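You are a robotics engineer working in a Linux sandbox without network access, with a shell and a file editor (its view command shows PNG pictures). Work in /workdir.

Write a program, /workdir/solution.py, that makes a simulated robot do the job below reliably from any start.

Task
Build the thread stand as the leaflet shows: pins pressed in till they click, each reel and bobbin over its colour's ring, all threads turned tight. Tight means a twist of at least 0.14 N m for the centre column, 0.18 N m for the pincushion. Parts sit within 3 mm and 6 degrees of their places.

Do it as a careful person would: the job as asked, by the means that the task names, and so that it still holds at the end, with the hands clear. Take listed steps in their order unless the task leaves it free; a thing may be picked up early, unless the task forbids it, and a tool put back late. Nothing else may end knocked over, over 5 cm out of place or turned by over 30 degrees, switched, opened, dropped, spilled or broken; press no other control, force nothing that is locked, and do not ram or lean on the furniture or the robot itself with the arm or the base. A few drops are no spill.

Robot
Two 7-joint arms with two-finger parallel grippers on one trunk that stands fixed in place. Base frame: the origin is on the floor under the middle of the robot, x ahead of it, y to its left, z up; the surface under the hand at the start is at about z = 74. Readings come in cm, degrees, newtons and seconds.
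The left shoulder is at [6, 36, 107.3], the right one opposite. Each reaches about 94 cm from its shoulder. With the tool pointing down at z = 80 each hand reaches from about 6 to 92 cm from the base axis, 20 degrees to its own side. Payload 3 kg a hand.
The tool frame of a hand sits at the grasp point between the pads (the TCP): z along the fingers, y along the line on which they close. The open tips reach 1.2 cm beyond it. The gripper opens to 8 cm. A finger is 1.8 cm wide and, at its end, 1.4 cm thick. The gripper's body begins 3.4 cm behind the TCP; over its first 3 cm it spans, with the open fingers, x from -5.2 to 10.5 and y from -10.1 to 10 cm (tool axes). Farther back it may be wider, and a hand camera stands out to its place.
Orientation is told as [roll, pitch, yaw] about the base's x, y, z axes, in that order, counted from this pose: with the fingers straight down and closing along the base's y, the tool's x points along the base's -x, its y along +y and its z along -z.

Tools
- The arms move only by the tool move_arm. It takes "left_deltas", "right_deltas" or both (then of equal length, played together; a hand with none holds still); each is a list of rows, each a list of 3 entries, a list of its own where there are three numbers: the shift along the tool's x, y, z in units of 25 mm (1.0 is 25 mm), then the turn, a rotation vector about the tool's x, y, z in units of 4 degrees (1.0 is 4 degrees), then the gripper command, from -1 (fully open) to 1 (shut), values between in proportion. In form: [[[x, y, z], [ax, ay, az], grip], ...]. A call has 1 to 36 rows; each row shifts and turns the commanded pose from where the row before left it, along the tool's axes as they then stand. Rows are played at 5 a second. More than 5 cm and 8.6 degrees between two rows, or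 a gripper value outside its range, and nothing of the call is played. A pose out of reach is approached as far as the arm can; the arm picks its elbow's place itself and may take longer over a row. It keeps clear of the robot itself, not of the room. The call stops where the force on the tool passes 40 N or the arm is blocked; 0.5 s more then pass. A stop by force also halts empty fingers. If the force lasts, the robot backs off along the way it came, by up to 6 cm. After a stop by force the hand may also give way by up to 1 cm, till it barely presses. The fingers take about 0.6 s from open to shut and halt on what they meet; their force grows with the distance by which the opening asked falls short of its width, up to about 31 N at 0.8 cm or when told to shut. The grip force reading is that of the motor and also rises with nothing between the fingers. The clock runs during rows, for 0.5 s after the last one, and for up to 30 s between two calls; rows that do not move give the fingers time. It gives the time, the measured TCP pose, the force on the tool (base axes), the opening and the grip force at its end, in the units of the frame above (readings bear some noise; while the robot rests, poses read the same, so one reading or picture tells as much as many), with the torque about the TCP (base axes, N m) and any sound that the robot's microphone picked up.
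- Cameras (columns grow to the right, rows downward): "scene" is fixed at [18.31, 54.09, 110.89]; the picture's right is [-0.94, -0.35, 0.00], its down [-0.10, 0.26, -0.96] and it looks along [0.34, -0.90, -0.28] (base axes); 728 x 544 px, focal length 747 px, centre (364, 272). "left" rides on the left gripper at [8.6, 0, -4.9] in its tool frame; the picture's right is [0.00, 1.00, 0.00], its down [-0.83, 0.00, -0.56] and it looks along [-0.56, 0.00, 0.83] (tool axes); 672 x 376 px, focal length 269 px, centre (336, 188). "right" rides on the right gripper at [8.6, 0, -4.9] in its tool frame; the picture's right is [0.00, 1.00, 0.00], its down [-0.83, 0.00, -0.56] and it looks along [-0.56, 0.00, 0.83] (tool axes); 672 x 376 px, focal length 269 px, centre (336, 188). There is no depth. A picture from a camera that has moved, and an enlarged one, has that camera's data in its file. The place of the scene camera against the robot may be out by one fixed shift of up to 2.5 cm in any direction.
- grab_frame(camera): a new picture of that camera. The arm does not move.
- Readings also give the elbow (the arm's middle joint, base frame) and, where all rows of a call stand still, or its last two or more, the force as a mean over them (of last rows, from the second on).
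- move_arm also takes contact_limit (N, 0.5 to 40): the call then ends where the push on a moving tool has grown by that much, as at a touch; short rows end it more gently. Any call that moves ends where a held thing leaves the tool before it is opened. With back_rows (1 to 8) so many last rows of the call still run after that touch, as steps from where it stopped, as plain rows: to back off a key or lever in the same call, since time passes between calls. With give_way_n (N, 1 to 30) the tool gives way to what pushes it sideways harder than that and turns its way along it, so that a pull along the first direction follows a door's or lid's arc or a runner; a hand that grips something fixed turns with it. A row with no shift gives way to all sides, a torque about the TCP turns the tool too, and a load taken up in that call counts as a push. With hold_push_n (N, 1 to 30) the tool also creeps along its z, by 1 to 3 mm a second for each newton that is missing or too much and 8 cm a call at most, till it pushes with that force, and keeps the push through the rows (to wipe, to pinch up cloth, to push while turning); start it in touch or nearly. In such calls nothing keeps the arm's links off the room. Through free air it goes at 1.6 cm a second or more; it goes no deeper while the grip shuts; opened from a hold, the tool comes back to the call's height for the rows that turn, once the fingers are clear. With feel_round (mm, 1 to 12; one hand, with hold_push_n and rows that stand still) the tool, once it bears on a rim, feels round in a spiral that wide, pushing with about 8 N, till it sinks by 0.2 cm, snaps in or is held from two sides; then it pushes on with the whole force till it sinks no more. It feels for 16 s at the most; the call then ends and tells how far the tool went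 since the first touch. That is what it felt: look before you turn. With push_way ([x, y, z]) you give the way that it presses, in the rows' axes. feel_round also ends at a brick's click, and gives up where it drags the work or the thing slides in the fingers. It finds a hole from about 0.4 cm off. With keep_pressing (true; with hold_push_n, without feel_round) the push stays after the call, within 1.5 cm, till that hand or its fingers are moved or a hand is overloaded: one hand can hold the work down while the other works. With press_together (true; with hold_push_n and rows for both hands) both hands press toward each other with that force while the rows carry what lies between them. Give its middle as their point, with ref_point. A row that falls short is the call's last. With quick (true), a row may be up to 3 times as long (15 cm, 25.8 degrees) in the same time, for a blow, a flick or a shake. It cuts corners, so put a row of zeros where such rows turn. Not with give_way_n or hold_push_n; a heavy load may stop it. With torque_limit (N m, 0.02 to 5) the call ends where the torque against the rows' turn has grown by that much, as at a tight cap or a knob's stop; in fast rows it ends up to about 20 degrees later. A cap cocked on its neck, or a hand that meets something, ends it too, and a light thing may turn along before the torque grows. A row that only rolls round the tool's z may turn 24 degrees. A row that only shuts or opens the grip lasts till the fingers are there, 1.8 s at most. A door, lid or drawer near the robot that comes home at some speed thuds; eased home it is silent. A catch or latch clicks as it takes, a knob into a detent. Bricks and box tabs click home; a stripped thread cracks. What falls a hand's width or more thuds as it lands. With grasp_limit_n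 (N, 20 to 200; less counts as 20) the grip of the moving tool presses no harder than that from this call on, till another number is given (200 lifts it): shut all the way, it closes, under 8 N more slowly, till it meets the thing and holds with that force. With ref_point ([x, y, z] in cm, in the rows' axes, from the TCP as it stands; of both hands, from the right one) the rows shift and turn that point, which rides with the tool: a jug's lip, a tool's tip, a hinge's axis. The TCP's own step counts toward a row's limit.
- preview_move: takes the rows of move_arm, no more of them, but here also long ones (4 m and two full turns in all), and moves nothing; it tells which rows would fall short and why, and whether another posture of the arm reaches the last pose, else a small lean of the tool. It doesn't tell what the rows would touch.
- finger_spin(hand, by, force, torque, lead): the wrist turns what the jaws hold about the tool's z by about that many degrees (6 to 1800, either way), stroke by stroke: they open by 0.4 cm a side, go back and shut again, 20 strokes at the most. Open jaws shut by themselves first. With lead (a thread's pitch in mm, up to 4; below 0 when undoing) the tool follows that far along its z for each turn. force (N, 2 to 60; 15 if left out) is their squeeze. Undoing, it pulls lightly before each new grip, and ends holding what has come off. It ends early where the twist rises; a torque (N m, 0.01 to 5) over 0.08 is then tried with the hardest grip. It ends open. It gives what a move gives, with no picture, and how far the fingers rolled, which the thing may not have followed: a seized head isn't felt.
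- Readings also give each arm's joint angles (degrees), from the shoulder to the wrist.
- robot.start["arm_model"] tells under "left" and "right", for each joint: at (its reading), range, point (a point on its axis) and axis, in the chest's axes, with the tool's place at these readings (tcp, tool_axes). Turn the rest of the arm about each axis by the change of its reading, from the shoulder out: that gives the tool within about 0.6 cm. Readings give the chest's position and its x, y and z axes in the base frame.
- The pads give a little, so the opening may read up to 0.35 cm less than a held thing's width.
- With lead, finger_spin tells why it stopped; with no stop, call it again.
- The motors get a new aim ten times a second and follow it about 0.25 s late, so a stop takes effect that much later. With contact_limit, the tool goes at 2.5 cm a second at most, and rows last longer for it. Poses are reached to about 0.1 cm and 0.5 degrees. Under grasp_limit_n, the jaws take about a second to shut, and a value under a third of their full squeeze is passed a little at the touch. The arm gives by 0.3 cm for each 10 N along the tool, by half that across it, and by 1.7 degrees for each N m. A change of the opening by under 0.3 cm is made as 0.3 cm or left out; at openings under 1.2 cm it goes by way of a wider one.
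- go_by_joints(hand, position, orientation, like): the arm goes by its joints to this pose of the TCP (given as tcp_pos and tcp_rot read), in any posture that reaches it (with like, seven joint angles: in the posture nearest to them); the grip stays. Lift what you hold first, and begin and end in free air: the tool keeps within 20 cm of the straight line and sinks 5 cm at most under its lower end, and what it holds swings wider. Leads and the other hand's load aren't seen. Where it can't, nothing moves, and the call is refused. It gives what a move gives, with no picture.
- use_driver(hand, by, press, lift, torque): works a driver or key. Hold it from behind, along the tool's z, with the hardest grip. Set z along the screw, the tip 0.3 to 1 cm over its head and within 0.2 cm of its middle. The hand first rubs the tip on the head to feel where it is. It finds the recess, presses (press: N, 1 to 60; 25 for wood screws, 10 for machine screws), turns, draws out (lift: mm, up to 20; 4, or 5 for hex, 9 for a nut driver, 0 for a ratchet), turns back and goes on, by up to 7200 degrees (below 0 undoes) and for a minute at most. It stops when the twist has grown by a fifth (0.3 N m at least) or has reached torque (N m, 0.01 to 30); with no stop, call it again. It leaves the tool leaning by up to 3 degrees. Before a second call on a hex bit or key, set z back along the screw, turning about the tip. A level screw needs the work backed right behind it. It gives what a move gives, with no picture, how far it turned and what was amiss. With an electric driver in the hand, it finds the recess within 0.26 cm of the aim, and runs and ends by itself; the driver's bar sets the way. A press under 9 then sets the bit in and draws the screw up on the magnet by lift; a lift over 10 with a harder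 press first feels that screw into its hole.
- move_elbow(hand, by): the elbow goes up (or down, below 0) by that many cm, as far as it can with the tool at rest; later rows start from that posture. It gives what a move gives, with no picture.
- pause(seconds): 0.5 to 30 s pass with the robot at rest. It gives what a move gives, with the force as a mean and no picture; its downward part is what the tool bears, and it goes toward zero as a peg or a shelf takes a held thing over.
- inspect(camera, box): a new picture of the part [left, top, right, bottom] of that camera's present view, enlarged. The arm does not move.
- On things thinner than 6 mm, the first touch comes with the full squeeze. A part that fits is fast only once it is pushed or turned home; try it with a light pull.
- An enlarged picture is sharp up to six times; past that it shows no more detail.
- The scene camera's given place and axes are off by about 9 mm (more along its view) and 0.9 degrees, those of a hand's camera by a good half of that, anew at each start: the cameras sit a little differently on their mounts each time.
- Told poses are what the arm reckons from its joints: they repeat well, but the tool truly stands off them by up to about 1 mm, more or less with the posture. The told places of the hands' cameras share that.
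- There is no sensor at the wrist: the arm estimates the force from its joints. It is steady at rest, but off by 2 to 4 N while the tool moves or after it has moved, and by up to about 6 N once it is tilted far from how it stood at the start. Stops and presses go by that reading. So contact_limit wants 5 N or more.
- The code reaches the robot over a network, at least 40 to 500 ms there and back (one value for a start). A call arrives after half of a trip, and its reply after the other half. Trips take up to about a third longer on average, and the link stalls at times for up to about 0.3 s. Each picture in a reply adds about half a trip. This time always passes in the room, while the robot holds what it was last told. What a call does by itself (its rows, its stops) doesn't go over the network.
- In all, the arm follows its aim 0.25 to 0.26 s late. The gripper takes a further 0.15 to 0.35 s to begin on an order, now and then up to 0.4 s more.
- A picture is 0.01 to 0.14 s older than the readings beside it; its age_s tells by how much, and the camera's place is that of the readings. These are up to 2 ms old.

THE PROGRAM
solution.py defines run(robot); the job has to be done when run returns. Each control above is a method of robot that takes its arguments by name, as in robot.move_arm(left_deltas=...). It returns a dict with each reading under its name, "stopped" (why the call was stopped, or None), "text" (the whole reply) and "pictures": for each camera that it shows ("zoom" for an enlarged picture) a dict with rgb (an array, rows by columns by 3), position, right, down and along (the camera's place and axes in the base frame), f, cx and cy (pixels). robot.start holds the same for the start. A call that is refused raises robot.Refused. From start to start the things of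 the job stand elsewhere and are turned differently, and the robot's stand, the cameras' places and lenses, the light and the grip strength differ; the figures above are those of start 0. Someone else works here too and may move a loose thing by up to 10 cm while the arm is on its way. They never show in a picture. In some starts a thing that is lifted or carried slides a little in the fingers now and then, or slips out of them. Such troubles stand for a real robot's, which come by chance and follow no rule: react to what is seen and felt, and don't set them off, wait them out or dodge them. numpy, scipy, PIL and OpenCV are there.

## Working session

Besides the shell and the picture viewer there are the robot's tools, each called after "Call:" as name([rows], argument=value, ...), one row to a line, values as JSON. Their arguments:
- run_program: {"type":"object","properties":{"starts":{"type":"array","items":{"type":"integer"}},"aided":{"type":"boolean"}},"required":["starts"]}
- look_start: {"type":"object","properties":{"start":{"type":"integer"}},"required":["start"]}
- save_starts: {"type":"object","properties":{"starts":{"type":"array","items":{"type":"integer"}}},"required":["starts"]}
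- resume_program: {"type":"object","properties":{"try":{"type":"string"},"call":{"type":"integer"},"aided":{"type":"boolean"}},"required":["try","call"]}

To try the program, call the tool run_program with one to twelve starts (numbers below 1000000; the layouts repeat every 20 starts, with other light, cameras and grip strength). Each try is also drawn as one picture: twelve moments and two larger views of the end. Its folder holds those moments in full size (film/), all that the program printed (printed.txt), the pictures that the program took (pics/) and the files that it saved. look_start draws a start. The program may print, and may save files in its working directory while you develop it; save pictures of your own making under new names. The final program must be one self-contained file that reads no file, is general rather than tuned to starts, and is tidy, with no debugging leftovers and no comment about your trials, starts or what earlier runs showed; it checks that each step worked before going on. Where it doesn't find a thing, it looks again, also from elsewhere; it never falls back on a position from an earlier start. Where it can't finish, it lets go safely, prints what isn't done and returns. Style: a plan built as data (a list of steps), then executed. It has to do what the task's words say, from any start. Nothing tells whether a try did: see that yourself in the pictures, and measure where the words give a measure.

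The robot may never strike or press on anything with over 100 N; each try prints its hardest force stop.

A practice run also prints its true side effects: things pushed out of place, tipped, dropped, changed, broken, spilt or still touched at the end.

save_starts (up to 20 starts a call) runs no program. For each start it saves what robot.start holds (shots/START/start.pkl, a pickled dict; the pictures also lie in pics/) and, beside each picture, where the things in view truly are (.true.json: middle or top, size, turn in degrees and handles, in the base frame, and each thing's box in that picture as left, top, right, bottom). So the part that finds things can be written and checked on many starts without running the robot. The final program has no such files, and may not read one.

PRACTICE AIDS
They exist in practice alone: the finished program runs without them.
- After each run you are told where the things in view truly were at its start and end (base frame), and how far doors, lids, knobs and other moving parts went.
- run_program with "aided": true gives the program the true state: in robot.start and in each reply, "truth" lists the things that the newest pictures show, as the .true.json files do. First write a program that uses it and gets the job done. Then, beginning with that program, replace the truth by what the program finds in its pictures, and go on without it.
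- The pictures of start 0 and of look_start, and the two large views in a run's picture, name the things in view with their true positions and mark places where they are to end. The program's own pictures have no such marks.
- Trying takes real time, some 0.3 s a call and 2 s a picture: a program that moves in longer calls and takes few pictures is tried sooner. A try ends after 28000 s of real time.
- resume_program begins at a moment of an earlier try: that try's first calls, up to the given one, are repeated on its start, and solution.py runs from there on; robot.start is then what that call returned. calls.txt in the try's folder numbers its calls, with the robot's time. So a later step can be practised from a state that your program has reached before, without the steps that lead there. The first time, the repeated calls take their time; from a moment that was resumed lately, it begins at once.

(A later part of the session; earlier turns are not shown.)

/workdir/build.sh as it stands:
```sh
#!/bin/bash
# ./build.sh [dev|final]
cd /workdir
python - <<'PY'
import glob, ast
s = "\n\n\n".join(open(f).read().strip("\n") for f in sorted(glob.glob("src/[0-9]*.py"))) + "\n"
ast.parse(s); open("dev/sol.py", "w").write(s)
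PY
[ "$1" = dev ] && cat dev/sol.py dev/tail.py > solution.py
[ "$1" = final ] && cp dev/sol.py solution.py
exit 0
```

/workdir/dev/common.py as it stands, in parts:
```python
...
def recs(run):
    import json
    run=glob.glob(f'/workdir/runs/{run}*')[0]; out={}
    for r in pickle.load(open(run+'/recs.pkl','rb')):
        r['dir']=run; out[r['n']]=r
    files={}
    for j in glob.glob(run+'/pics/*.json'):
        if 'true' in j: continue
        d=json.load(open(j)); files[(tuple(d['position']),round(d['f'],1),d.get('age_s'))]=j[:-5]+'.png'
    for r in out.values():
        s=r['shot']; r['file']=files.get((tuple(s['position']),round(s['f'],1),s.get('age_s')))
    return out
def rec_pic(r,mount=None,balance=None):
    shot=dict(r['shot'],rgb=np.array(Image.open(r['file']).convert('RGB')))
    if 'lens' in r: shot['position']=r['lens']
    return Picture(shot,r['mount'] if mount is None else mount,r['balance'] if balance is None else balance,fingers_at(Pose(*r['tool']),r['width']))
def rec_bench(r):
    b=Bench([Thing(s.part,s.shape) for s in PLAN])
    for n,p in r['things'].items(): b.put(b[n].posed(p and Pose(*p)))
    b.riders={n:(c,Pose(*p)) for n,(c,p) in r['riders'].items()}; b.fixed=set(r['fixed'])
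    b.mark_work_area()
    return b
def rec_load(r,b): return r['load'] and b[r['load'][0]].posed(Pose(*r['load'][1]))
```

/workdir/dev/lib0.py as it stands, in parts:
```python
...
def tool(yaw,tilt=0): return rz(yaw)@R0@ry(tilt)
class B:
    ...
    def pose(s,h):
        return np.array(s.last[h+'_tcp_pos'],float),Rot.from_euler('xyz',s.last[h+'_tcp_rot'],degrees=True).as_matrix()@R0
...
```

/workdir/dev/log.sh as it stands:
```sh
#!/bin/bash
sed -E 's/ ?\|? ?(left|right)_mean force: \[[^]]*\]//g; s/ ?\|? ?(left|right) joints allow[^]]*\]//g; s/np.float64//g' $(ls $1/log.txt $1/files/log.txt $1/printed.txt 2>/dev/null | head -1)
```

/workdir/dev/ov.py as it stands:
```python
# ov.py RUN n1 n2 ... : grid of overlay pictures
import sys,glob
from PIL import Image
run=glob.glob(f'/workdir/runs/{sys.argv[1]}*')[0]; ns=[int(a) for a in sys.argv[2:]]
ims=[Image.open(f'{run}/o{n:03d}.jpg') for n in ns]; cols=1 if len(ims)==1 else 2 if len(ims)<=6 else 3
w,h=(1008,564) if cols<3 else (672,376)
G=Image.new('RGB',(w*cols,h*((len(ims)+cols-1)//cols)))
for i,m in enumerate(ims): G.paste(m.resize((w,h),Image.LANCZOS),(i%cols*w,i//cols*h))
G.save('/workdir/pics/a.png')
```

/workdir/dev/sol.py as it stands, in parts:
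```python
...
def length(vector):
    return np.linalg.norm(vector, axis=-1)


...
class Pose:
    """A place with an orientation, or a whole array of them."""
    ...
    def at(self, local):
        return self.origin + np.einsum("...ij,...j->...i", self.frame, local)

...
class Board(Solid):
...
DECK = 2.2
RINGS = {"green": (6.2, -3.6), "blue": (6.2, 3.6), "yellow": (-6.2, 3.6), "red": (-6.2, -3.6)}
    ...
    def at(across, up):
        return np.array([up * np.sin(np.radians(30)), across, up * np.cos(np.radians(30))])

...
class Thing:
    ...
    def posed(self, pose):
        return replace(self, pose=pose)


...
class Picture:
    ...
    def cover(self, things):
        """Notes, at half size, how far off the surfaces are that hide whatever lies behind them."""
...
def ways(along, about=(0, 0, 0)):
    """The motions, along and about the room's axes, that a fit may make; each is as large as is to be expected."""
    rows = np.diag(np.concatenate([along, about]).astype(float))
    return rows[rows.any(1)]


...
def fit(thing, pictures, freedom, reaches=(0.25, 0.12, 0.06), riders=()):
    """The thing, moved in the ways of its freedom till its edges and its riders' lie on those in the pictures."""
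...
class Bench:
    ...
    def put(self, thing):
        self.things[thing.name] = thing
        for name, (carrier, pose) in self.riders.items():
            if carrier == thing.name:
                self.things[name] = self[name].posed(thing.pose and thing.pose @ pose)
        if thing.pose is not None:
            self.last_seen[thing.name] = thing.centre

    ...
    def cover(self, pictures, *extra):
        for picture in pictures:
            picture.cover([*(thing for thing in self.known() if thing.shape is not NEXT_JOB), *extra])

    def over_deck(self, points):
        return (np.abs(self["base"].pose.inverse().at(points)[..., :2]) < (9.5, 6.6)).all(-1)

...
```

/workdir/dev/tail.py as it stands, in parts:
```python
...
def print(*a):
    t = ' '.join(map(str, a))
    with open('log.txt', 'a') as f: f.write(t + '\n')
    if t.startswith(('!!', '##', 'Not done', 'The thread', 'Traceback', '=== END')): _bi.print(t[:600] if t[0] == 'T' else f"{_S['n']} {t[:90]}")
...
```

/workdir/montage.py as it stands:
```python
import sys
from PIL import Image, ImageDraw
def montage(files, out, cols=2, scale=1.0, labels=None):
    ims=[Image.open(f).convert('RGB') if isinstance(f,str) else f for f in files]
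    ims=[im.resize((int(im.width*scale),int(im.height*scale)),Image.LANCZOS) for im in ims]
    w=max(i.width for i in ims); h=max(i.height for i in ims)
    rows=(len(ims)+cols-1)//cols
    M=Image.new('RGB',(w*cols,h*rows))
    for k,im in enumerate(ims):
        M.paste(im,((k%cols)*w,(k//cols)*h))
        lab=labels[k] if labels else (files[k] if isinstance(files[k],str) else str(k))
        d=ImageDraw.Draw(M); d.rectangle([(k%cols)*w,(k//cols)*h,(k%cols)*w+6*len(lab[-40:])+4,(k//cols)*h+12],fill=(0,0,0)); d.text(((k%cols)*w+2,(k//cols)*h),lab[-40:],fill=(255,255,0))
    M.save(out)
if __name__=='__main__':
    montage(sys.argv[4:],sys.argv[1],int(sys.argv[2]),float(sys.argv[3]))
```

```bash
cd /workdir; dev/log.sh runs/036_start79 | sed -E 's/ J\[[^]]*\]//; s/ t[0-9]+ / /' | awk '!/move_a/ || /stopped/ || /hold_push/ || NR<8' | grep -v "look_at/looks" | cut -c1-170; tail -n 3 /tmp/t56_0.txt /tmp/t56_1.txt | cut -c1-330
```

```text
=== pin for the blue ring call 0 wall 141
   next_move pin for the blue ring right cost 2.0 yaw 100 tilt -0 roll 0 direct 
    1 r move_a20  [45.15 -24.10 84.82] [0.3 0.4 99.8] F[-2 -4 0] w1.76 stopped in row 8 (right hand): the force on the tool passed its limit at 40 N (the readings are fro
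    2 r move_a6  [45.15 -24.08 86.78] [0.3 0.3 99.8] F[-1 -0 -1] w1.76 
!! the right arm was stopped: stopped in row 8 (right hand): the force on the tool passed its limit at 40 N (the readings are from after the stop); the commanded pose is 
=== pin for the blue ring call 2 wall 144
   next_move pin for the blue ring right cost 3.0 yaw -40 tilt 0 roll 0 direct 
    4 picture pick/new
   refit pin for the blue ring False [52.83 0.53 74.60] ax[0.00 0.00 1.00] [-0.02 1.00 1.00] 
   refit rack False [52.48 3.00 74.00] ax[0.00 0.00 1.00] [0.10 0.74 0.75] 
!! not in the expected place: pin for the blue ring, rack
=== pin for the blue ring call 4 wall 147
   seek rack True [49.50 1.01 74.00] ax[0.00 0.00 1.00] [0.74 0.94 3.00] 
   refit rack True [49.49 1.00 74.00] ax[0.00 0.00 1.00] [0.81 1.00 1.67] 
   seek pin for the blue ring True [49.49 -1.48 74.72] ax[0.00 -0.01 1.00] [0.69 1.00 3.00] 
   refit pin for the blue ring True [49.50 -1.49 74.72] ax[0.00 -0.01 1.00] [0.76 1.00 2.00] 
   next_move pin for the blue ring right cost 2.0 yaw 103 tilt -0 roll 0 direct 
   30 picture pick/new
   refit pin for the blue ring True [49.49 -1.55 74.72] ax[0.00 -0.01 1.00] [0.74 1.00 1.00] 
   pick pin for the blue ring held [0.01 0.00 6.65] ax[-0.00 0.00 -1.00] (6s)
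   36 picture line_up/engage
   measure_load [0.07 0.01 6.65] ax[-0.00 0.00 -1.00] [0.68 1.00 0.82] 
   track_stand False [51.00 -25.48 74.02] -78.0 [-0.03 0.50] [-0.01 1.00] [-0.01 0.40] [-0.05 0.96] 
!! the base is not where it was
=== pin for the blue ring call 36 wall 183
   seek base True [46.01 -21.42 74.00] ax[0.00 0.00 1.00] [0.96 1.00 2.62] 
   refit base True [46.00 -21.42 74.00] ax[0.00 0.00 1.00] [0.99 1.00 1.78] 
   50 picture line_up/engage
   measure_load [0.08 -0.03 6.65] ax[-0.00 0.00 -1.00] [0.64 1.00 0.82] 
   track_stand True [46.00 -21.42 74.00] -90.0 [0.41 0.41] 
   54 r move_a10 {'contact_limit': 7} [49.66 -27.64 82.54] [0.3 0.0 -19.7] F[-0 0 -1] w0.47 stopped in row 7 (right hand): touch
   lower True above 0.52 lead 1.00 gap 0.00 foot [0.10 0.06] load [0.08 -0.03 6.65] (3s)
   56 r move_a8 {'hold_push_n': 20} [49.80 -27.67 81.99] [0.4 -0.2 -19.7] F[-4 -1 20] w0.47 heard: snap
The thread stand is built.
=== END calls 59 wall 223
==> /tmp/t56_0.txt <==
14 thimble:r c7.9 t45 e39/8 [ 54. -19.] (55s)
16 *relay thimble:r c2.0 t0 e46/7 [ 70. -48.] | thimble:l c12.5 t45 e18/25 [ 42. -40.] (49s)
18 *relay thimble:r c1.8 t-0 e43/28 [ 66. -19.] | thimble:l c12.3 t45 e31/25 [43. -6.] (47s)

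==> /tmp/t56_1.txt <==
15 thimble:r c6.5 t45 e45/51 [ 63. -41.] (45s)
17 centre column:l c11.6 t-25 e4/42 [ 48. -39.] | thimble:l c12.3 t45 e30/25 [ 41. -28.] (43s)
19 green bobbin:r c7.8 t45 e25/21 [ 40. -34.] | yellow bobbin:r c6.2 t22 e9/40 [ 32. -22.] | red bobbin:r c3.7 t0 e3/15 [ 32. -15.] | *relay thimble:r c2.8 t0 e35/2 [ 58. -32.] | (thimble place e-3) | thimble:l c12.3 t45 e45/27 [ 33. -17.] | (home e-3) | pincushion:l c7.7 t0 e31/51 [ 35. -33.] (68s)
```

```bash
cd /workdir; ./build.sh dev
```

```text
(no output)
```

Call:
run_program(starts=[65,67,68,69,70,71])

```text
start 65: the program ran to its end; ended at 1108 s after 336 calls; force stops 0; side effects: none; picture: runs/037_start65/film.png
truly, at the start (base frame, cm): stand base middle [57.0, -24.9, 75.8], turned 92.0 degrees; red reel middle [53.6, -0.5, 76.1], turned -111.0 degrees; red bobbin middle [41.0, -52.0, 74.6], turned -169.0 degrees; yellow reel middle [47.1, -6.5, 76.1], turned 76.0 degrees; yellow bobbin middle [42.2, 1.9, 74.6], turned -111.0 degrees; blue reel middle [64.8, -5.4, 76.1], turned -85.0 degrees; blue bobbin middle [68.3, -19.5, 74.6], turned -101.0 degrees; green reel middle [53.7, -7.7, 76.1], turned 152.0 degrees; green bobbin middle [40.4, -27.4, 74.6], turned 60.0 degrees; thimble middle [42.7, -42.1, 75.1], turned -85.0 degrees; button dish middle [51.7, -44.3, 74.9], turned 80.0 degrees; reel pin middle [59.5, 3.5, 78.4], turned 90.0 degrees; reel pin middle [59.5, -1.5, 78.4], turned 90.0 degrees; reel pin middle [59.5, -6.5, 78.4], turned 90.0 degrees; reel pin middle [59.5, -11.5, 78.4], turned 90.0 degrees; centre column middle [42.2, -20.2, 75.6], turned 173.0 degrees
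truly, at the end (base frame, cm): stand base middle [57.0, -24.9, 75.8], turned 92.0 degrees; red reel middle [61.0, -31.0, 78.6], turned -109.0 degrees; red bobbin middle [60.9, -31.0, 81.3], turned -166.0 degrees; yellow reel middle [53.7, -31.4, 78.6], turned 88.0 degrees; yellow bobbin middle [53.6, -31.3, 81.3], turned -103.0 degrees; blue reel middle [53.3, -19.0, 78.6], turned -54.0 degrees; blue bobbin middle [53.2, -19.0, 81.3], turned -120.0 degrees; green reel middle [60.4, -18.7, 78.6], turned 115.0 degrees; green bobbin middle [60.4, -18.7, 81.3], turned 62.0 degrees; thimble middle [61.8, -24.8, 77.3], turned -22.0 degrees; button dish middle [57.1, -25.0, 85.6], turned 85.0 degrees; reel pin middle [60.9, -31.0, 79.0], turned 90.0 degrees; reel pin middle [53.7, -31.3, 79.0], turned 91.0 degrees; reel pin middle [53.2, -18.9, 79.0], turned 94.0 degrees; centre column middle [57.0, -24.9, 81.3], turned 33.0 degrees; pincushion middle [57.0, -24.9, 87.7], turned -27.0 degrees
52 !! not in the expected place: centre column
The thread stand is built.
336 === END calls 336 wall 1066

start 67: the program ran to its end; ended at 1148 s after 310 calls; force stops 0; side effects: none; picture: runs/037_start67/film.png
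truly, at the start (base frame, cm): stand base middle [66.4, -19.6, 75.8], turned 83.0 degrees; red reel middle [42.8, -9.8, 76.1], turned -110.0 degrees; red bobbin middle [42.0, -31.6, 74.6], turned -9.0 degrees; yellow reel middle [71.6, -3.5, 76.1], turned -70.0 degrees; yellow bobbin middle [50.4, -18.8, 74.6], turned 57.0 degrees; blue reel middle [78.8, 8.2, 76.1], turned -82.0 degrees; blue bobbin middle [50.8, -9.2, 74.6], turned 138.0 degrees; green reel middle [51.8, 1.3, 76.1], turned 6.0 degrees; green bobbin middle [43.7, -17.9, 74.6], turned -130.0 degrees; thimble middle [42.0, -36.2, 75.1], turned 164.0 degrees; button dish middle [54.7, -40.4, 74.9], turned 80.0 degrees; reel pin middle [59.5, 8.5, 78.4], turned 90.0 degrees; reel pin middle [59.5, 3.5, 78.4], turned 90.0 degrees; reel pin middle [59.5, -1.5, 78.4], turned 90.0 degrees; reel pin middle [59.5, -6.5, 78.4], turned 90.0 degrees; centre column middle [46.5, -26.4, 75.6], turned 2.0 degrees
truly, at the end (base frame, cm): stand base middle [66.4, -19.6, 75.8], turned 83.0 degrees; red reel middle [69.2, -26.1, 78.6], turned -107.0 degrees; red bobbin middle [69.2, -26.1, 81.3], turned -6.0 degrees; yellow reel middle [62.0, -25.2, 78.6], turned -87.0 degrees; yellow bobbin middle [62.1, -25.2, 81.3], turned 59.0 degrees; blue reel middle [63.6, -13.0, 78.6], turned 152.0 degrees; blue bobbin middle [63.6, -13.0, 81.3], turned 139.0 degrees; green reel middle [70.7, -13.8, 78.6], turned 9.0 degrees; green bobbin middle [70.7, -13.8, 81.3], turned -127.0 degrees; thimble middle [71.1, -20.1, 77.3], turned 138.0 degrees; button dish middle [66.4, -19.6, 85.6], turned 75.0 degrees; reel pin middle [69.2, -26.1, 79.0], turned 82.0 degrees; reel pin middle [62.0, -25.2, 79.0], turned 94.0 degrees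; reel pin middle [63.6, -13.0, 79.0], turned 91.0 degrees; reel pin middle [70.7, -13.8, 79.0], turned 93.0 degrees; centre column middle [66.4, -19.6, 81.3], turned -63.0 degrees
The thread stand is built.
310 === END calls 310 wall 1085

start 68: the program ran to its end; ended at 1103 s after 314 calls; force stops 0; side effects: none; picture: runs/037_start68/film.png
truly, at the start (base frame, cm): stand base middle [65.2, -24.8, 75.8], turned -90.0 degrees; red reel middle [72.3, 2.6, 76.1], turned 5.0 degrees; red bobbin middle [59.4, -46.6, 74.6], turned -86.0 degrees; yellow reel middle [53.4, -26.9, 76.1], turned -112.0 degrees; yellow bobbin middle [52.9, -20.5, 74.6], turned -111.0 degrees; blue reel middle [50.3, 9.7, 76.1], turned -122.0 degrees; blue bobbin middle [45.9, -24.2, 74.6], turned 77.0 degrees; green reel middle [60.0, -3.5, 76.1], turned 15.0 degrees; green bobbin middle [46.2, -14.4, 74.6], turned 35.0 degrees; thimble middle [50.8, -55.1, 75.1], turned 147.0 degrees; button dish middle [72.0, -42.5, 74.9], turned 177.0 degrees; reel pin middle [64.5, 3.5, 78.4], turned 90.0 degrees; reel pin middle [64.5, -1.5, 78.4], turned 90.0 degrees; reel pin middle [64.5, -6.5, 78.4], turned 90.0 degrees; reel pin middle [64.5, -11.5, 78.4], turned 90.0 degrees; centre column middle [53.6, -45.9, 75.6], turned 94.0 degrees
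truly, at the end (base frame, cm): stand base middle [65.2, -24.8, 75.8], turned -90.0 degrees; red reel middle [61.7, -18.6, 78.6], turned 5.0 degrees; red bobbin middle [61.7, -18.6, 81.3], turned -86.0 degrees; yellow reel middle [68.9, -18.6, 78.6], turned -113.0 degrees; yellow bobbin middle [68.9, -18.6, 81.3], turned -60.0 degrees; blue reel middle [68.8, -31.0, 78.6], turned -131.0 degrees; blue bobbin middle [68.8, -31.0, 81.3], turned 76.0 degrees; green reel middle [61.6, -31.0, 78.6], turned 15.0 degrees; green bobbin middle [61.6, -31.0, 81.3], turned 33.0 degrees; thimble middle [60.5, -24.8, 77.3], turned 137.0 degrees; button dish middle [65.3, -24.8, 85.6], turned 178.0 degrees; reel pin middle [61.7, -18.7, 79.0], turned 92.0 degrees; reel pin middle [68.8, -18.6, 79.0], turned 89.0 degrees; reel pin middle [68.9, -31.0, 79.0], turned 91.0 degrees; reel pin middle [61.6, -31.0, 79.0], turned 90.0 degrees; centre column middle [65.2, -24.8, 81.3], turned -76.0 degrees
The thread stand is built.
314 === END calls 314 wall 1036

start 69: the program ran to its end; ended at 1172 s after 344 calls; force stops 0; side effects: none; picture: runs/037_start69/film.png
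truly, at the start (base frame, cm): stand base middle [50.3, -20.3, 75.8], turned -90.0 degrees; red reel middle [38.1, 3.4, 76.1], turned -6.0 degrees; red bobbin middle [38.3, -3.0, 74.6], turned 80.0 degrees; yellow reel middle [48.9, 8.4, 76.1], turned -106.0 degrees; yellow bobbin middle [62.3, -28.5, 74.6], turned 159.0 degrees; blue reel middle [46.7, -3.0, 76.1], turned 157.0 degrees; blue bobbin middle [38.3, -12.4, 74.6], turned 119.0 degrees; green reel middle [61.2, 4.0, 76.1], turned 99.0 degrees; green bobbin middle [44.0, -44.9, 74.6], turned -77.0 degrees; thimble middle [46.9, -35.3, 75.1], turned 140.0 degrees; button dish middle [57.2, -39.4, 74.9], turned -21.0 degrees; reel pin middle [54.5, 8.5, 78.4], turned 90.0 degrees; reel pin middle [54.5, 3.5, 78.4], turned 90.0 degrees; reel pin middle [54.5, -1.5, 78.4], turned 90.0 degrees; reel pin middle [54.5, -6.5, 78.4], turned 90.0 degrees; centre column middle [63.9, -16.0, 75.6], turned -101.0 degrees
truly, at the end (base frame, cm): stand base middle [50.3, -20.3, 75.8], turned -89.0 degrees; red reel middle [46.6, -14.1, 78.6], turned -5.0 degrees; red bobbin middle [46.6, -14.1, 81.3], turned 80.0 degrees; yellow reel middle [53.9, -14.0, 78.6], turned -105.0 degrees; yellow bobbin middle [53.9, -14.0, 81.3], turned 149.0 degrees; blue reel middle [54.0, -26.5, 78.6], turned 168.0 degrees; blue bobbin middle [54.0, -26.5, 81.3], turned 138.0 degrees; green reel middle [46.7, -26.5, 78.6], turned 99.0 degrees; green bobbin middle [46.7, -26.5, 81.3], turned -76.0 degrees; thimble middle [45.5, -20.4, 77.3], turned 11.0 degrees; button dish middle [50.2, -20.2, 85.6], turned -20.0 degrees; reel pin middle [46.6, -14.1, 79.0], turned 92.0 degrees; reel pin middle [53.8, -14.0, 79.0], turned 90.0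 degrees; reel pin middle [53.9, -26.4, 79.0], turned 91.0 degrees; reel pin middle [46.7, -26.5, 79.0], turned 89.0 degrees; centre column middle [50.3, -20.3, 81.3], turned 130.0 degrees
118 !! not in the expected place: green reel
236 !! the base is not where it was
The thread stand is built.
344 === END calls 344 wall 1115

start 70: the program ran to its end; ended at 1148 s after 340 calls; force stops 0; side effects: none; picture: runs/037_start70/film.png
truly, at the start (base frame, cm): stand base middle [56.0, -21.5, 75.8], turned -90.0 degrees; red reel middle [45.5, -3.8, 76.1], turned -34.0 degrees; red bobbin middle [40.7, 12.6, 74.6], turned 10.0 degrees; yellow reel middle [42.4, -19.5, 76.1], turned 69.0 degrees; yellow bobbin middle [67.2, -15.1, 74.6], turned 165.0 degrees; blue reel middle [54.8, 6.2, 76.1], turned -95.0 degrees; blue bobbin middle [55.0, 11.6, 74.6], turned 177.0 degrees; green reel middle [66.4, -28.8, 76.1], turned -179.0 degrees; green bobbin middle [50.7, -47.0, 74.6], turned -104.0 degrees; thimble middle [70.3, -23.8, 75.1], turned 74.0 degrees; button dish middle [62.3, -40.7, 74.9], turned -52.0 degrees; reel pin middle [59.5, 8.5, 78.4], turned 90.0 degrees; reel pin middle [59.5, 3.5, 78.4], turned 90.0 degrees; reel pin middle [59.5, -1.5, 78.4], turned 90.0 degrees; reel pin middle [59.5, -6.5, 78.4], turned 90.0 degrees; centre column middle [41.2, -32.1, 75.6], turned -12.0 degrees
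truly, at the end (base frame, cm): stand base middle [56.0, -21.5, 75.8], turned -90.0 degrees; red reel middle [52.5, -15.3, 78.6], turned -35.0 degrees; red bobbin middle [52.5, -15.3, 81.3], turned 9.0 degrees; yellow reel middle [59.6, -15.3, 78.6], turned 79.0 degrees; yellow bobbin middle [59.5, -15.3, 81.3], turned -144.0 degrees; blue reel middle [59.6, -27.7, 78.6], turned -96.0 degrees; blue bobbin middle [59.6, -27.7, 81.3], turned 172.0 degrees; green reel middle [52.4, -27.7, 78.6], turned 151.0 degrees; green bobbin middle [52.4, -27.6, 81.3], turned -135.0 degrees; thimble middle [51.4, -21.5, 77.3], turned 45.0 degrees; button dish middle [56.1, -21.5, 85.6], turned -53.0 degrees; reel pin middle [52.4, -15.3, 79.0], turned 91.0 degrees; reel pin middle [59.6, -15.3, 79.0], turned 90.0 degrees; reel pin middle [59.6, -27.7, 79.0], turned 91.0 degrees; reel pin middle [52.4, -27.7, 79.0], turned 89.0 degrees; centre column middle [56.0, -21.5, 81.3], turned 133.0 degrees
37 !! not in the expected place: centre column
65 !! the centre column has shifted in the fingers
The thread stand is built.
340 === END calls 340 wall 1057

start 71: the program ran to its end; ended at 1099 s after 299 calls; force stops 0; side effects: none; picture: runs/037_start71/film.png
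truly, at the start (base frame, cm): stand base middle [63.4, -35.0, 75.8], turned -113.0 degrees; red reel middle [47.7, -4.5, 76.1], turned -76.0 degrees; red bobbin middle [73.3, -54.8, 74.6], turned -4.0 degrees; yellow reel middle [39.3, 0.6, 76.1], turned -51.0 degrees; yellow bobbin middle [53.0, -2.4, 74.6], turned -139.0 degrees; blue reel middle [55.3, 4.9, 76.1], turned 152.0 degrees; blue bobbin middle [65.5, -13.6, 74.6], turned 120.0 degrees; green reel middle [50.2, -38.0, 76.1], turned 92.0 degrees; green bobbin middle [39.4, -25.7, 74.6], turned -145.0 degrees; thimble middle [43.0, -42.7, 75.1], turned -155.0 degrees; button dish middle [57.1, -57.6, 74.9], turned -175.0 degrees; reel pin middle [59.5, -1.5, 78.4], turned 90.0 degrees; reel pin middle [59.5, -6.5, 78.4], turned 90.0 degrees; reel pin middle [59.5, -11.5, 78.4], turned 90.0 degrees; reel pin middle [59.5, -16.5, 78.4], turned 90.0 degrees; centre column middle [47.9, -22.6, 75.6], turned -119.0 degrees
truly, at the end (base frame, cm): stand base middle [63.4, -35.0, 75.8], turned -113.0 degrees; red reel middle [62.5, -27.9, 78.6], turned -79.0 degrees; red bobbin middle [62.5, -27.8, 81.3], turned 1.0 degrees; yellow reel middle [69.2, -30.7, 78.6], turned -54.0 degrees; yellow bobbin middle [69.2, -30.7, 81.3], turned -143.0 degrees; blue reel middle [64.2, -42.2, 78.6], turned -161.0 degrees; blue bobbin middle [64.2, -42.2, 81.3], turned 87.0 degrees; green reel middle [57.6, -39.3, 78.6], turned 60.0 degrees; green bobbin middle [57.6, -39.2, 81.3], turned -150.0 degrees; thimble middle [59.0, -33.1, 77.3], turned -99.0 degrees; button dish middle [63.3, -34.9, 85.6], turned -176.0 degrees; reel pin middle [62.5, -27.9, 79.0], turned 86.0 degrees; reel pin middle [69.1, -30.7, 79.0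], turned 88.0 degrees; reel pin middle [64.2, -42.2, 79.0], turned 86.0 degrees; reel pin middle [57.6, -39.3, 79.0], turned 85.0 degrees; centre column middle [63.4, -35.0, 81.3], turned 140.0 degrees
The thread stand is built.
299 === END calls 299 wall 987
```

```bash
cd /workdir; dev/log.sh runs/037_start69 | sed -E 's/ J\[[^]]*\]//; s/ t[0-9]+ / /' | grep -B22 -A14 "the base is not where" | cut -c1-190; echo ------; dev/log.sh runs/037_start70 | sed -E 's/ J\[[^]]*\]//; s/ t[0-9]+ / /' | grep -B16 -A3 "has shifted" | cut -c1-170; for s in 65 67 68 69 70 71; do dev/log.sh runs/037_start$s | grep "finger" | grep "stopped\|torque of\|tight" | sed -E 's/.*w[0-9.]+ J\[[^]]*\]//' | cut -c1-200; done; ls runs/037_start67/film
```

```text
  223 r move_a6  [53.96 -26.55 84.74] [0.2 -0.1 -30.0] F[-1 0 0] w1.96 
  224 r move_a5  [54.04 -26.43 84.64] [0.2 -0.1 -30.0] F[-0 -2 0] w1.96 
  225 r move_a5  [53.98 -26.44 84.73] [0.2 -0.1 -30.0] F[-2 -0 1] w1.96 
  226 r move_a15 {'contact_limit': 7} [54.00 -26.47 82.40] [0.2 -0.1 -30.1] F[-1 -2 1] w1.96 
   lower True above 0.17 lead 2.10 gap 0.10 foot [-0.00 0.00] load [-0.00 -0.02 1.51] 
  227 r move_a3  [54.00 -26.47 82.41] [0.2 -0.1 -30.1] F[-1 -2 1] w3.25 
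  228 r move_a6  [53.98 -26.51 85.91] [0.2 -0.1 -30.0] F[-1 -1 1] w3.25 
  229 picture leave/rest
   track_stand True [50.53 -20.28 74.02] -90.8 [0.81 0.69] 
=== yellow bobbin call 229 wall 700
   next_move yellow bobbin right cost 2.4 yaw 30 tilt 0 roll 0 direct 
  230 r move_a15  [62.28 -28.39 79.40] [0.3 -0.2 30.0] F[-1 -1 1] w3.25 
  231 picture pick/new
   refit yellow bobbin True [62.27 -28.39 74.00] ax[0.00 -0.00 1.00] [0.80 0.98 1.00] 
  232 r move_a3  [62.28 -28.39 79.40] [0.3 -0.2 30.0] F[-1 -1 1] w3.25 
  233 r move_a9 {'contact_limit': 10} [62.23 -28.43 75.52] [0.3 -0.2 30.0] F[-0 -0 0] w3.25 
  234 r move_a3  [62.23 -28.42 75.53] [-0.2 -0.2 30.0] F[-1 -1 1] w1.97 
   pick yellow bobbin held [-0.05 0.00 1.53] ax[-0.00 -0.00 -1.00] (6s)
  235 r move_a21  [54.11 -14.19 86.57] [-0.1 -0.2 29.4] F[-0 -2 1] w1.97 
  236 picture line_up/engage
   measure_load [0.02 0.00 1.53] ax[-0.00 -0.00 -1.00] [0.78 0.89 0.60] 
   track_stand False [50.53 -20.28 74.02] -90.8 [-0.02 0.30] [0.24 0.73] 
!! the base is not where it was
=== yellow bobbin call 236 wall 713
  237 r move_a11  [54.08 -14.19 102.75] [-0.1 -0.2 29.4] F[-2 -2 0] w1.97 
  238 r move_a3  [54.08 -14.19 102.74] [-0.1 -0.2 29.4] F[-2 -2 0] w1.97 
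  239 r move_a14  [48.94 -19.84 98.22] [0.2 19.9 -15.3] F[-2 -1 1] w1.97 
  240 picture look_at/looks_round
  241 r move_a16  [49.56 -21.66 98.15] [0.0 20.0 54.2] F[-1 -1 0] w1.97 
  242 picture look_at/looks_round
  243 r move_a16  [53.39 -25.43 97.52] [-0.3 10.1 119.6] F[-1 -0 2] w1.97 
  244 picture look_at/looks_round
   seek base True [50.27 -20.20 74.00] ax[0.00 0.00 1.00] [0.47 0.66 3.00] 
  245 r move_a15  [50.40 -19.95 91.50] [0.0 20.0 64.6] F[1 -0 1] w1.97 
  246 picture look_at/looks_round
  247 r move_a19  [50.58 -20.41 91.53] [0.1 20.0 -25.0] F[-3 -2 1] w1.97 
  248 picture look_at/looks_round
------
   53 r move_a9 {'contact_limit': 10} [43.61 -40.12 76.29] [-0.2 44.8 100.2] F[0 2 -1] w4.33 
   54 r move_a3  [43.61 -40.13 76.28] [-0.2 44.8 100.2] F[0 2 -1] w2.32 
   pick centre column held [3.64 -0.00 4.60] ax[-0.71 -0.00 -0.70] (8s)
   55 r move_a27  [45.79 -38.04 82.15] [-0.2 -45.0 139.8] F[-1 -1 -1] w2.28 
   56 r move_e {'by': 30} [45.81 -38.00 82.12] [-0.4 -45.2 140.4] F[0 -0 -1] w2.28 right hand out of reach, approached as far as the arm can: row 1
   57 picture line_up/engage
   measure_load [3.64 -0.00 4.60] ax[-0.71 -0.00 -0.70] [0.28 1.00 0.44] 
   58 r move_a7  [45.72 -38.13 80.26] [-0.3 -45.1 140.3] F[0 -2 3] w2.28 
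   59 r move_a5  [45.68 -38.04 80.27] [-0.4 -45.2 140.4] F[-1 -0 2] w2.28 
   60 r move_a5 {'contact_limit': 7} [45.69 -38.05 80.27] [-0.4 -45.2 140.4] F[-0 -1 -1] w2.28 stopped in row 3 (right hand): touch
   lower False above 0.45 lead 0.00 gap -0.10 foot [0.02 -0.01] load [3.64 -0.00 4.60] 
   61 r move_a6  [45.66 -38.07 82.56] [-0.4 -45.2 140.4] F[1 -1 -3] w2.28 
   62 picture line_up/engage
   63 r move_a8  [45.10 -36.33 82.60] [-0.4 -45.2 139.9] F[1 -1 -2] w2.28 
   64 r move_a19 {'contact_limit': 7} [45.13 -36.34 80.24] [-0.4 -45.2 139.9] F[0 -0 1] w2.28 stopped in row 14 (right hand): touch
   65 r move_a3  [45.13 -36.34 80.24] [-0.4 -45.2 139.9] F[0 -0 1] w4.41 
!! the centre column has shifted in the fingers
=== centre column call 65 wall 319
   66 r move_a11  [45.13 -36.22 97.37] [0.1 -45.3 139.5] F[0 1 -1] w4.41 
   67 r move_a3  [45.14 -36.22 97.36] [0.1 -45.3 139.5] F[0 0 -1] w0.00 
 fingers rolled: 674.0 | strokes: 7 | stopped: the twist at the wrist rose to the torque asked for
 fingers rolled: 11.0 | strokes: 2 | stopped: the twist at the wrist rose to the torque asked for
 fingers rolled: 1.0 | strokes: 2 | stopped: the twist at the wrist rose to the torque asked for
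 fingers rolled: 1.0 | strokes: 2 | stopped: the twist at the wrist rose to the torque asked for
 fingers rolled: 683.0 | strokes: 7 | stopped: the twist at the wrist rose to the torque asked for
 fingers rolled: 2.0 | strokes: 2 | stopped: the twist at the wrist rose to the torque asked for
 fingers rolled: 2.0 | strokes: 2 | stopped: the twist at the wrist rose to the torque asked for
 fingers rolled: 25.0 | strokes: 2 | stopped: the twist at the wrist rose to the torque asked for
 fingers rolled: 2.0 | strokes: 2 | stopped: the twist at the wrist rose to the torque asked for
 fingers rolled: 11.0 | strokes: 2 | stopped: the twist at the wrist rose to the torque asked for
 fingers rolled: 684.0 | strokes: 7 | stopped: the twist at the wrist rose to the torque asked for
 fingers rolled: 11.0 | strokes: 2 | stopped: the twist at the wrist rose to the torque asked for
00_0s.png
01_37s.png
02_65s.png
03_142s.png
04_179s.png
05_319s.png
06_381s.png
07_472s.png
08_592s.png
09_740s.png
10_922s.png
11_1148s.png
```

```bash
cd /workdir; python dev/ov.py 037_start69 236 $(ls runs/037_start69/o*.jpg | sed 's/.*\/o0*//; s/.jpg//' | awk '$1>236' | head -3 | tr '\n' ' ')
```

```text
(no output)
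```

View /workdir/pics/a.png

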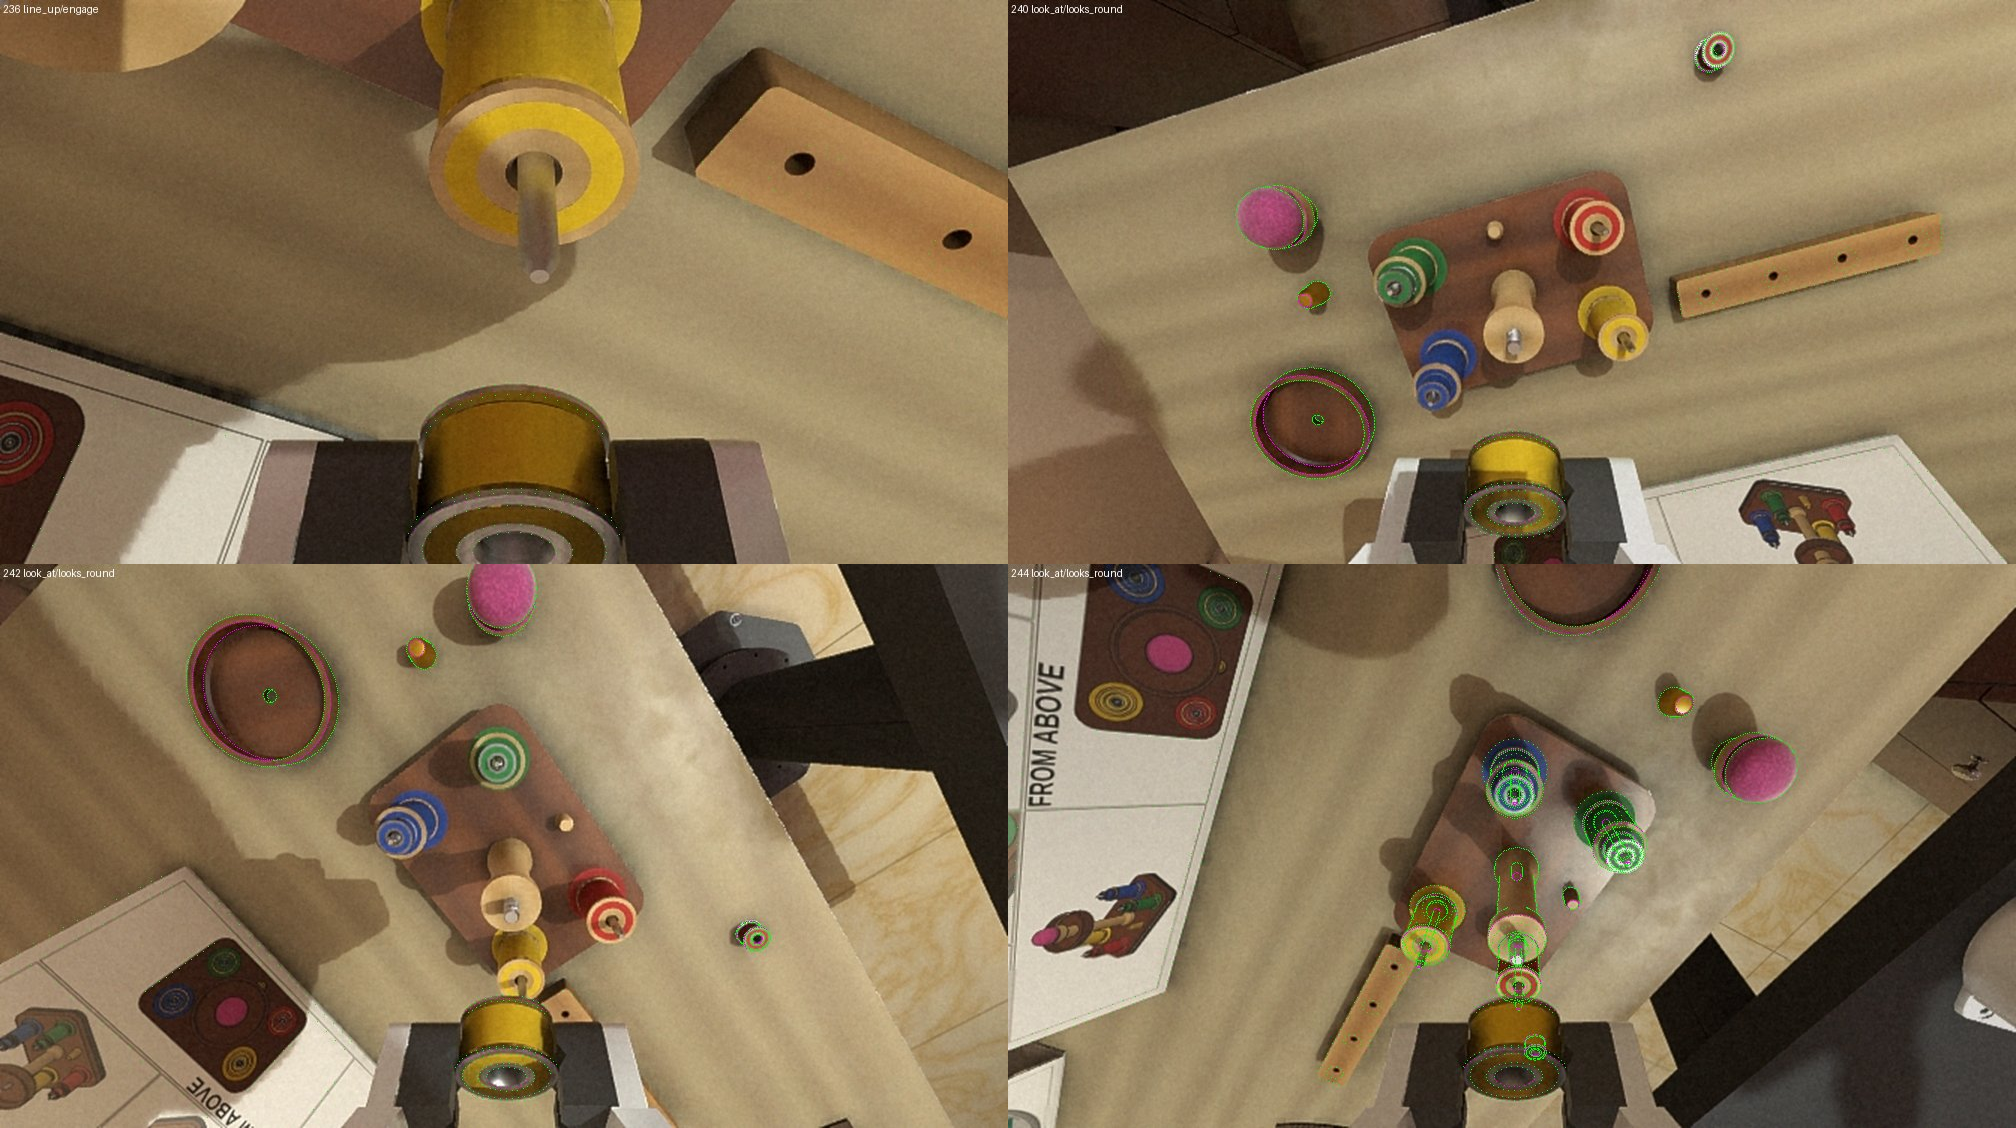

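```bash
cd /workdir; for s in 69 65; do dev/log.sh runs/037_start$s | grep "track_stand\|^===\|calibrate\|refit base" | sed -E 's/ call .*//; s/ \[0.00 0.00\]//g' | cut -c1-120 | awk '/^===/{printf "\n%s:", $0; next} {printf " |%s", $0}' | sed -E 's/ +track_stand True//g; s/ 74.0[0-9]//g' | cut -c1-230; echo; done
```

```text
 |   calibrate_camera right [0.06 -0.67 1.02 -0.39 -0.23 0.12] [0.99 1.00 1.03] base [50.28 -20.19] -89.5 (18s) |   calibrate_camera left [0.49 0.33 0.33 0.28 -0.54 0.48] [1.02 1.00 1.00] base [50.25 -20.30] -89.9 (16s)
=== centre column:
=== centre column:
=== centre column: | [50.24 -20.19] -89.5 [0.97 0.98] [0.62 0.58] 
=== pin for the green ring: | [50.27 -20.21] -89.5 [0.85 0.62] [0.45 0.41] 
=== pin for the blue ring: | [50.27 -20.17] -89.4 [0.78 0.57] [0.73 1.00] [0.48 0.41] [0.68 0.93] 
=== pin for the yellow ring: | [50.28 -20.19] -89.4 [0.47 0.34] [0.34 0.34] 
=== pin for the red ring:
=== pin for the red ring: | [50.27 -20.18] -89.4 [0.42 0.30] [0.30 0.37] [0.60 0.65] 
=== green reel: | [50.28 -20.24] -89.5 [0.77 0.57] [0.73 1.00] [0.51 0.52] [0.70 0.90] [0.34 0.43] [0.64 0.93]  | [50.27 -20.22] -89.4 [0.72 1.00] [0.25 0.23] 
=== blue reel: | [50.29 -20.23] -89.4 [0.71 0.53] [0.59 0.57] [0.69 0.92] [0.65 0.93] [0.39 0.52] [0.24 0.23]  | [50.27 -20.18] -89.5 [0.23 0.23] 
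=== yellow reel: | [50.25 -20.19] -89.6 [0.22 0.24] [0.66 0.90]  | [50.27 -20.21] -89.6  
=== red reel: | [50.29 -20.20] -89.5 [0.21 0.21] [0.64 0.92]  | [50.33 -20.17] -89.6 [0.41 0.51] 
=== green bobbin: | [50.29 -20.28] -89.8 [0.46 0.47] [0.14 0.33] [0.78 0.74] [0.34 0.44] [0.54 0.50]  | [50.30 -20.27] -90.0 [0.31 0.30] [0.06 0.21] [0.80 0.70] 
=== blue bobbin: | [50.40 -20.29] -90.0 [0.15 0.28] [0.80 0.74]  | [50.53 -20.28] -90.8 [0.81 0.69] 
=== yellow bobbin: |   track_stand False [50.53 -20.28] -90.8 [-0.02 0.30] [0.24 0.73] 
=== yellow bobbin: |   refit base True [50.29 -20.22] ax[0.00 0.00 1.00] [0.37 1.00 0.43]  |   refit base True [50.28 -20.21] ax[0.00 0.00 1.00] [0.37 1.00 0.44]  |   refit base True [50.28 -20.21] ax[0.00 0.00 1.00] [0.37 1.00 0.
=== red bobbin: | [50.25 -20.25] -89.9 [0.20 0.32] [0.19 0.24] [0.85 0.72] [0.48 0.53]  | [50.26 -20.20] -89.8 [0.07 0.21] [0.80 0.67] 
=== thimble: | [50.28 -20.20] -89.4 [0.72 0.60] [0.48 0.46] [0.40 0.32]  | [50.29 -20.20] -89.4 [0.78 0.64] [0.37 0.37] [0.31 0.25] 
=== button dish: | [50.29 -20.22] -89.5 [0.40 0.46] [0.32 0.36] [0.63 0.62]  | [50.29 -20.20] -88.8 [0.30 0.27] 
=== pincushion: | [50.22 -20.18] -90.0 [0.05 0.24] [0.29 0.43] [0.64 0.86] [0.36 0.49] [0.73 0.76] 
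=== END calls 344 wall 1115:

 |   calibrate_camera right [-0.13 -0.24 -0.44 -0.01 -0.33 -0.40] [1.07 1.00 0.97] base [57.08 -24.86] 91.9 (14s) |   calibrate_camera left [0.20 -0.54 -0.38 0.21 -0.10 -0.01] [1.05 1.00 0.98] base [57.04 -24.89] 91.9 (11s)
=== centre column:
=== centre column:
=== centre column: | [57.06 -24.88] 91.9 [0.99 1.00] [0.70 0.93] [0.72 0.65] 
=== pin for the green ring: | [57.06 -24.91] 92.0 [0.43 0.30] [0.58 0.49] 
=== pin for the blue ring: | [57.03 -24.89] 91.8 [0.39 0.28] [0.58 0.53] [0.27 0.37] 
=== pin for the yellow ring: | [57.06 -24.90] 92.0 [0.78 0.56] [0.78 1.00] [0.59 0.52] [0.55 0.53] 
=== pin for the red ring: | [57.08 -24.89] 92.2 [0.55 0.53] 
=== green reel: | [57.04 -24.90] 91.7 [0.39 0.28] [0.29 0.22] [0.77 0.90] [0.76 0.78]  | [57.05 -24.91] 91.7 [0.28 0.20] [0.22 0.24] [0.20 0.24] [0.44 0.37] 
=== blue reel: | [57.10 -24.92] 91.9 [0.27 0.23] [0.70 0.86]  | [57.08 -24.93] 92.1 [0.27 0.26] [0.13 0.25] 
=== yellow reel: | [57.07 -24.89] 92.0 [0.43 0.31] [0.78 1.00] [0.58 0.51] [0.16 0.24] [0.77 0.90] [0.47 0.82] [0 | [57.06 -24.91] 92.1 [0.38 0.27] [0.80 0.87] [0.33 0.26] [0.21 0.24] [0.66 0.56] 
=== red reel: | [57.09 -24.94] 92.2 [0.49 0.36] [0.80 1.00] [0.51 0.46] [0.19 0.27] [0.12 0.21] [0.76 0.90] [0 | [57.10 -24.94] 92.0 [0.28 0.20] [0.83 1.00] [0.30 0.26] [0.17 0.24] 
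=== green bobbin: | [57.06 -24.99] 91.9 [0.13 0.32] [0.91 0.75]  | [57.03 -24.90] 90.7 [0.06 0.21] [0.78 0.64] 
=== blue bobbin: | [57.26 -25.02] 92.2 [0.48 0.50] [0.18 0.32] [0.32 0.27] [0.91 0.76] [0.39 0.37] [0.48 0.40]  | [57.26 -25.02] 92.4 [0.21 0.38] [0.27 0.33] [0.09 0.24] [0.85 0.68] 
=== yellow bobbin: | [57.12 -25.02] 92.4 [0.83 0.73] [0.49 0.49] [0.17 0.33] [0.14 0.30] [0.46 0.37] [0.88 0.74] [0 | [57.10 -24.99] 92.4 [0.82 0.75] [0.49 0.49] [0.17 0.33] [0.12 0.24] [0.48 0.38] [0.88 0.74] [0 | [57.06 -25.05] 
=== red bobbin: | [57.13 -25.01] 92.9 [0.43 0.36] [0.55 0.49] [0.16 0.33] [0.41 0.38] [0.33 0.38] [0.88 0.74] [0 | [57.10 -25.01] 93.2 [0.36 0.33] [0.08 0.24] [0.85 0.68] 
=== thimble: | [57.08 -25.03] 92.2 [0.29 0.30] [0.41 1.00] [0.10 0.22] [0.78 0.69] [0.43 0.39] [0.40 0.40] [0 | [57.11 -24.97] 92.3 [0.10 0.30] 
=== button dish: | [57.17 -24.97] 92.7 [0.17 0.40] [0.10 0.21] [0.12 0.24] [0.49 0.41] [0.75 0.63] [0.88 0.76] [0 | [57.16 -24.98] 92.6 [0.15 0.24] [0.15 0.24] [0.43 0.36] [0.81 0.68] [0.50 0.41] [0.88 0.85] 
=== pincushion: | [57.13 -24.90] 92.8 [0.03 0.23] [0.03 0.23] [0.21 0.22] [0.21 0.22] [0.81 0.79] [0.83 0.79] [0
=== END calls 336 wall 1066:
```

```bash
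cd /workdir/dev; cat > t63.py <<'E'
from common import *
from multiprocessing import Pool
np.set_printoptions(precision=2,suppress=True,linewidth=200)
def track(b,picture,mode):
    base=b['base']; riders=[n for n,(c,_) in b.riders.items() if c=='base' and (mode==0 or n in b.fixed)]
    return fit(base,[picture],ways((0.15,0.15,0),(0,0,0.3)),(0.4,0.2,0.1,0.05),[b[n] for n in riders])
def one(run):
    R=recs(run); out=[]; ref=None; cur={}
    for n,r in sorted(R.items()):
        if not (r['tag'].startswith('line_up') or r['tag'].startswith('leave')) or not r['file']: continue
        b=rec_bench(r)
        if sum('pin for' in k and v[0]=='base' for k,v in b.riders.items())<4: continue
        load=rec_load(r,b); tool=Pose(*r['tool'])
        if load and not b.over_deck(tool.at(load.pose.origin)): continue
        if ref is None: ref=b['base']; cur={0:ref,1:ref}
        p=rec_pic(r); row=[]
        for mode in (0,1):
            b.put(cur[mode]); b.cover([p],*([load.posed(tool@load.pose)] if load else []))
            cur[mode]=track(b,p,mode)
            P=[(*q,DECK) for q in RINGS.values()]
            row.append(length(cur[mode].pose.at(P)-ref.pose.at(P)).max())
        out.append(row)
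    return run,np.array(out)
runs=[os.path.basename(d) for d in sorted(glob.glob('/workdir/runs/03[17]*')) if os.path.exists(d+'/recs.pkl') and '79' not in d]
with Pool(3) as P:
    for run,o in P.imap(one,runs): print(run,len(o),'mean',o.mean(0),'max',o.max(0))
E
python t63.py
```

```text
031_start62 21 mean [0.13 0.06] max [0.38 0.21]
031_start63 24 mean [0.17 0.05] max [0.43 0.17]
031_start64 22 mean [0.07 0.04] max [0.21 0.09]
031_start66 21 mean [0.18 0.07] max [0.37 0.22]
031_start80 22 mean [0.11 0.04] max [0.4  0.12]
037_start65 22 mean [0.14 0.06] max [0.26 0.14]
037_start67 22 mean [0.12 0.08] max [0.27 0.12]
037_start68 21 mean [0.14 0.09] max [0.33 0.22]
037_start69 22 mean [0.14 0.05] max [0.44 0.09]
037_start70 21 mean [0.12 0.06] max [0.52 0.11]
037_start71 22 mean [0.13 0.04] max [0.46 0.13]
```

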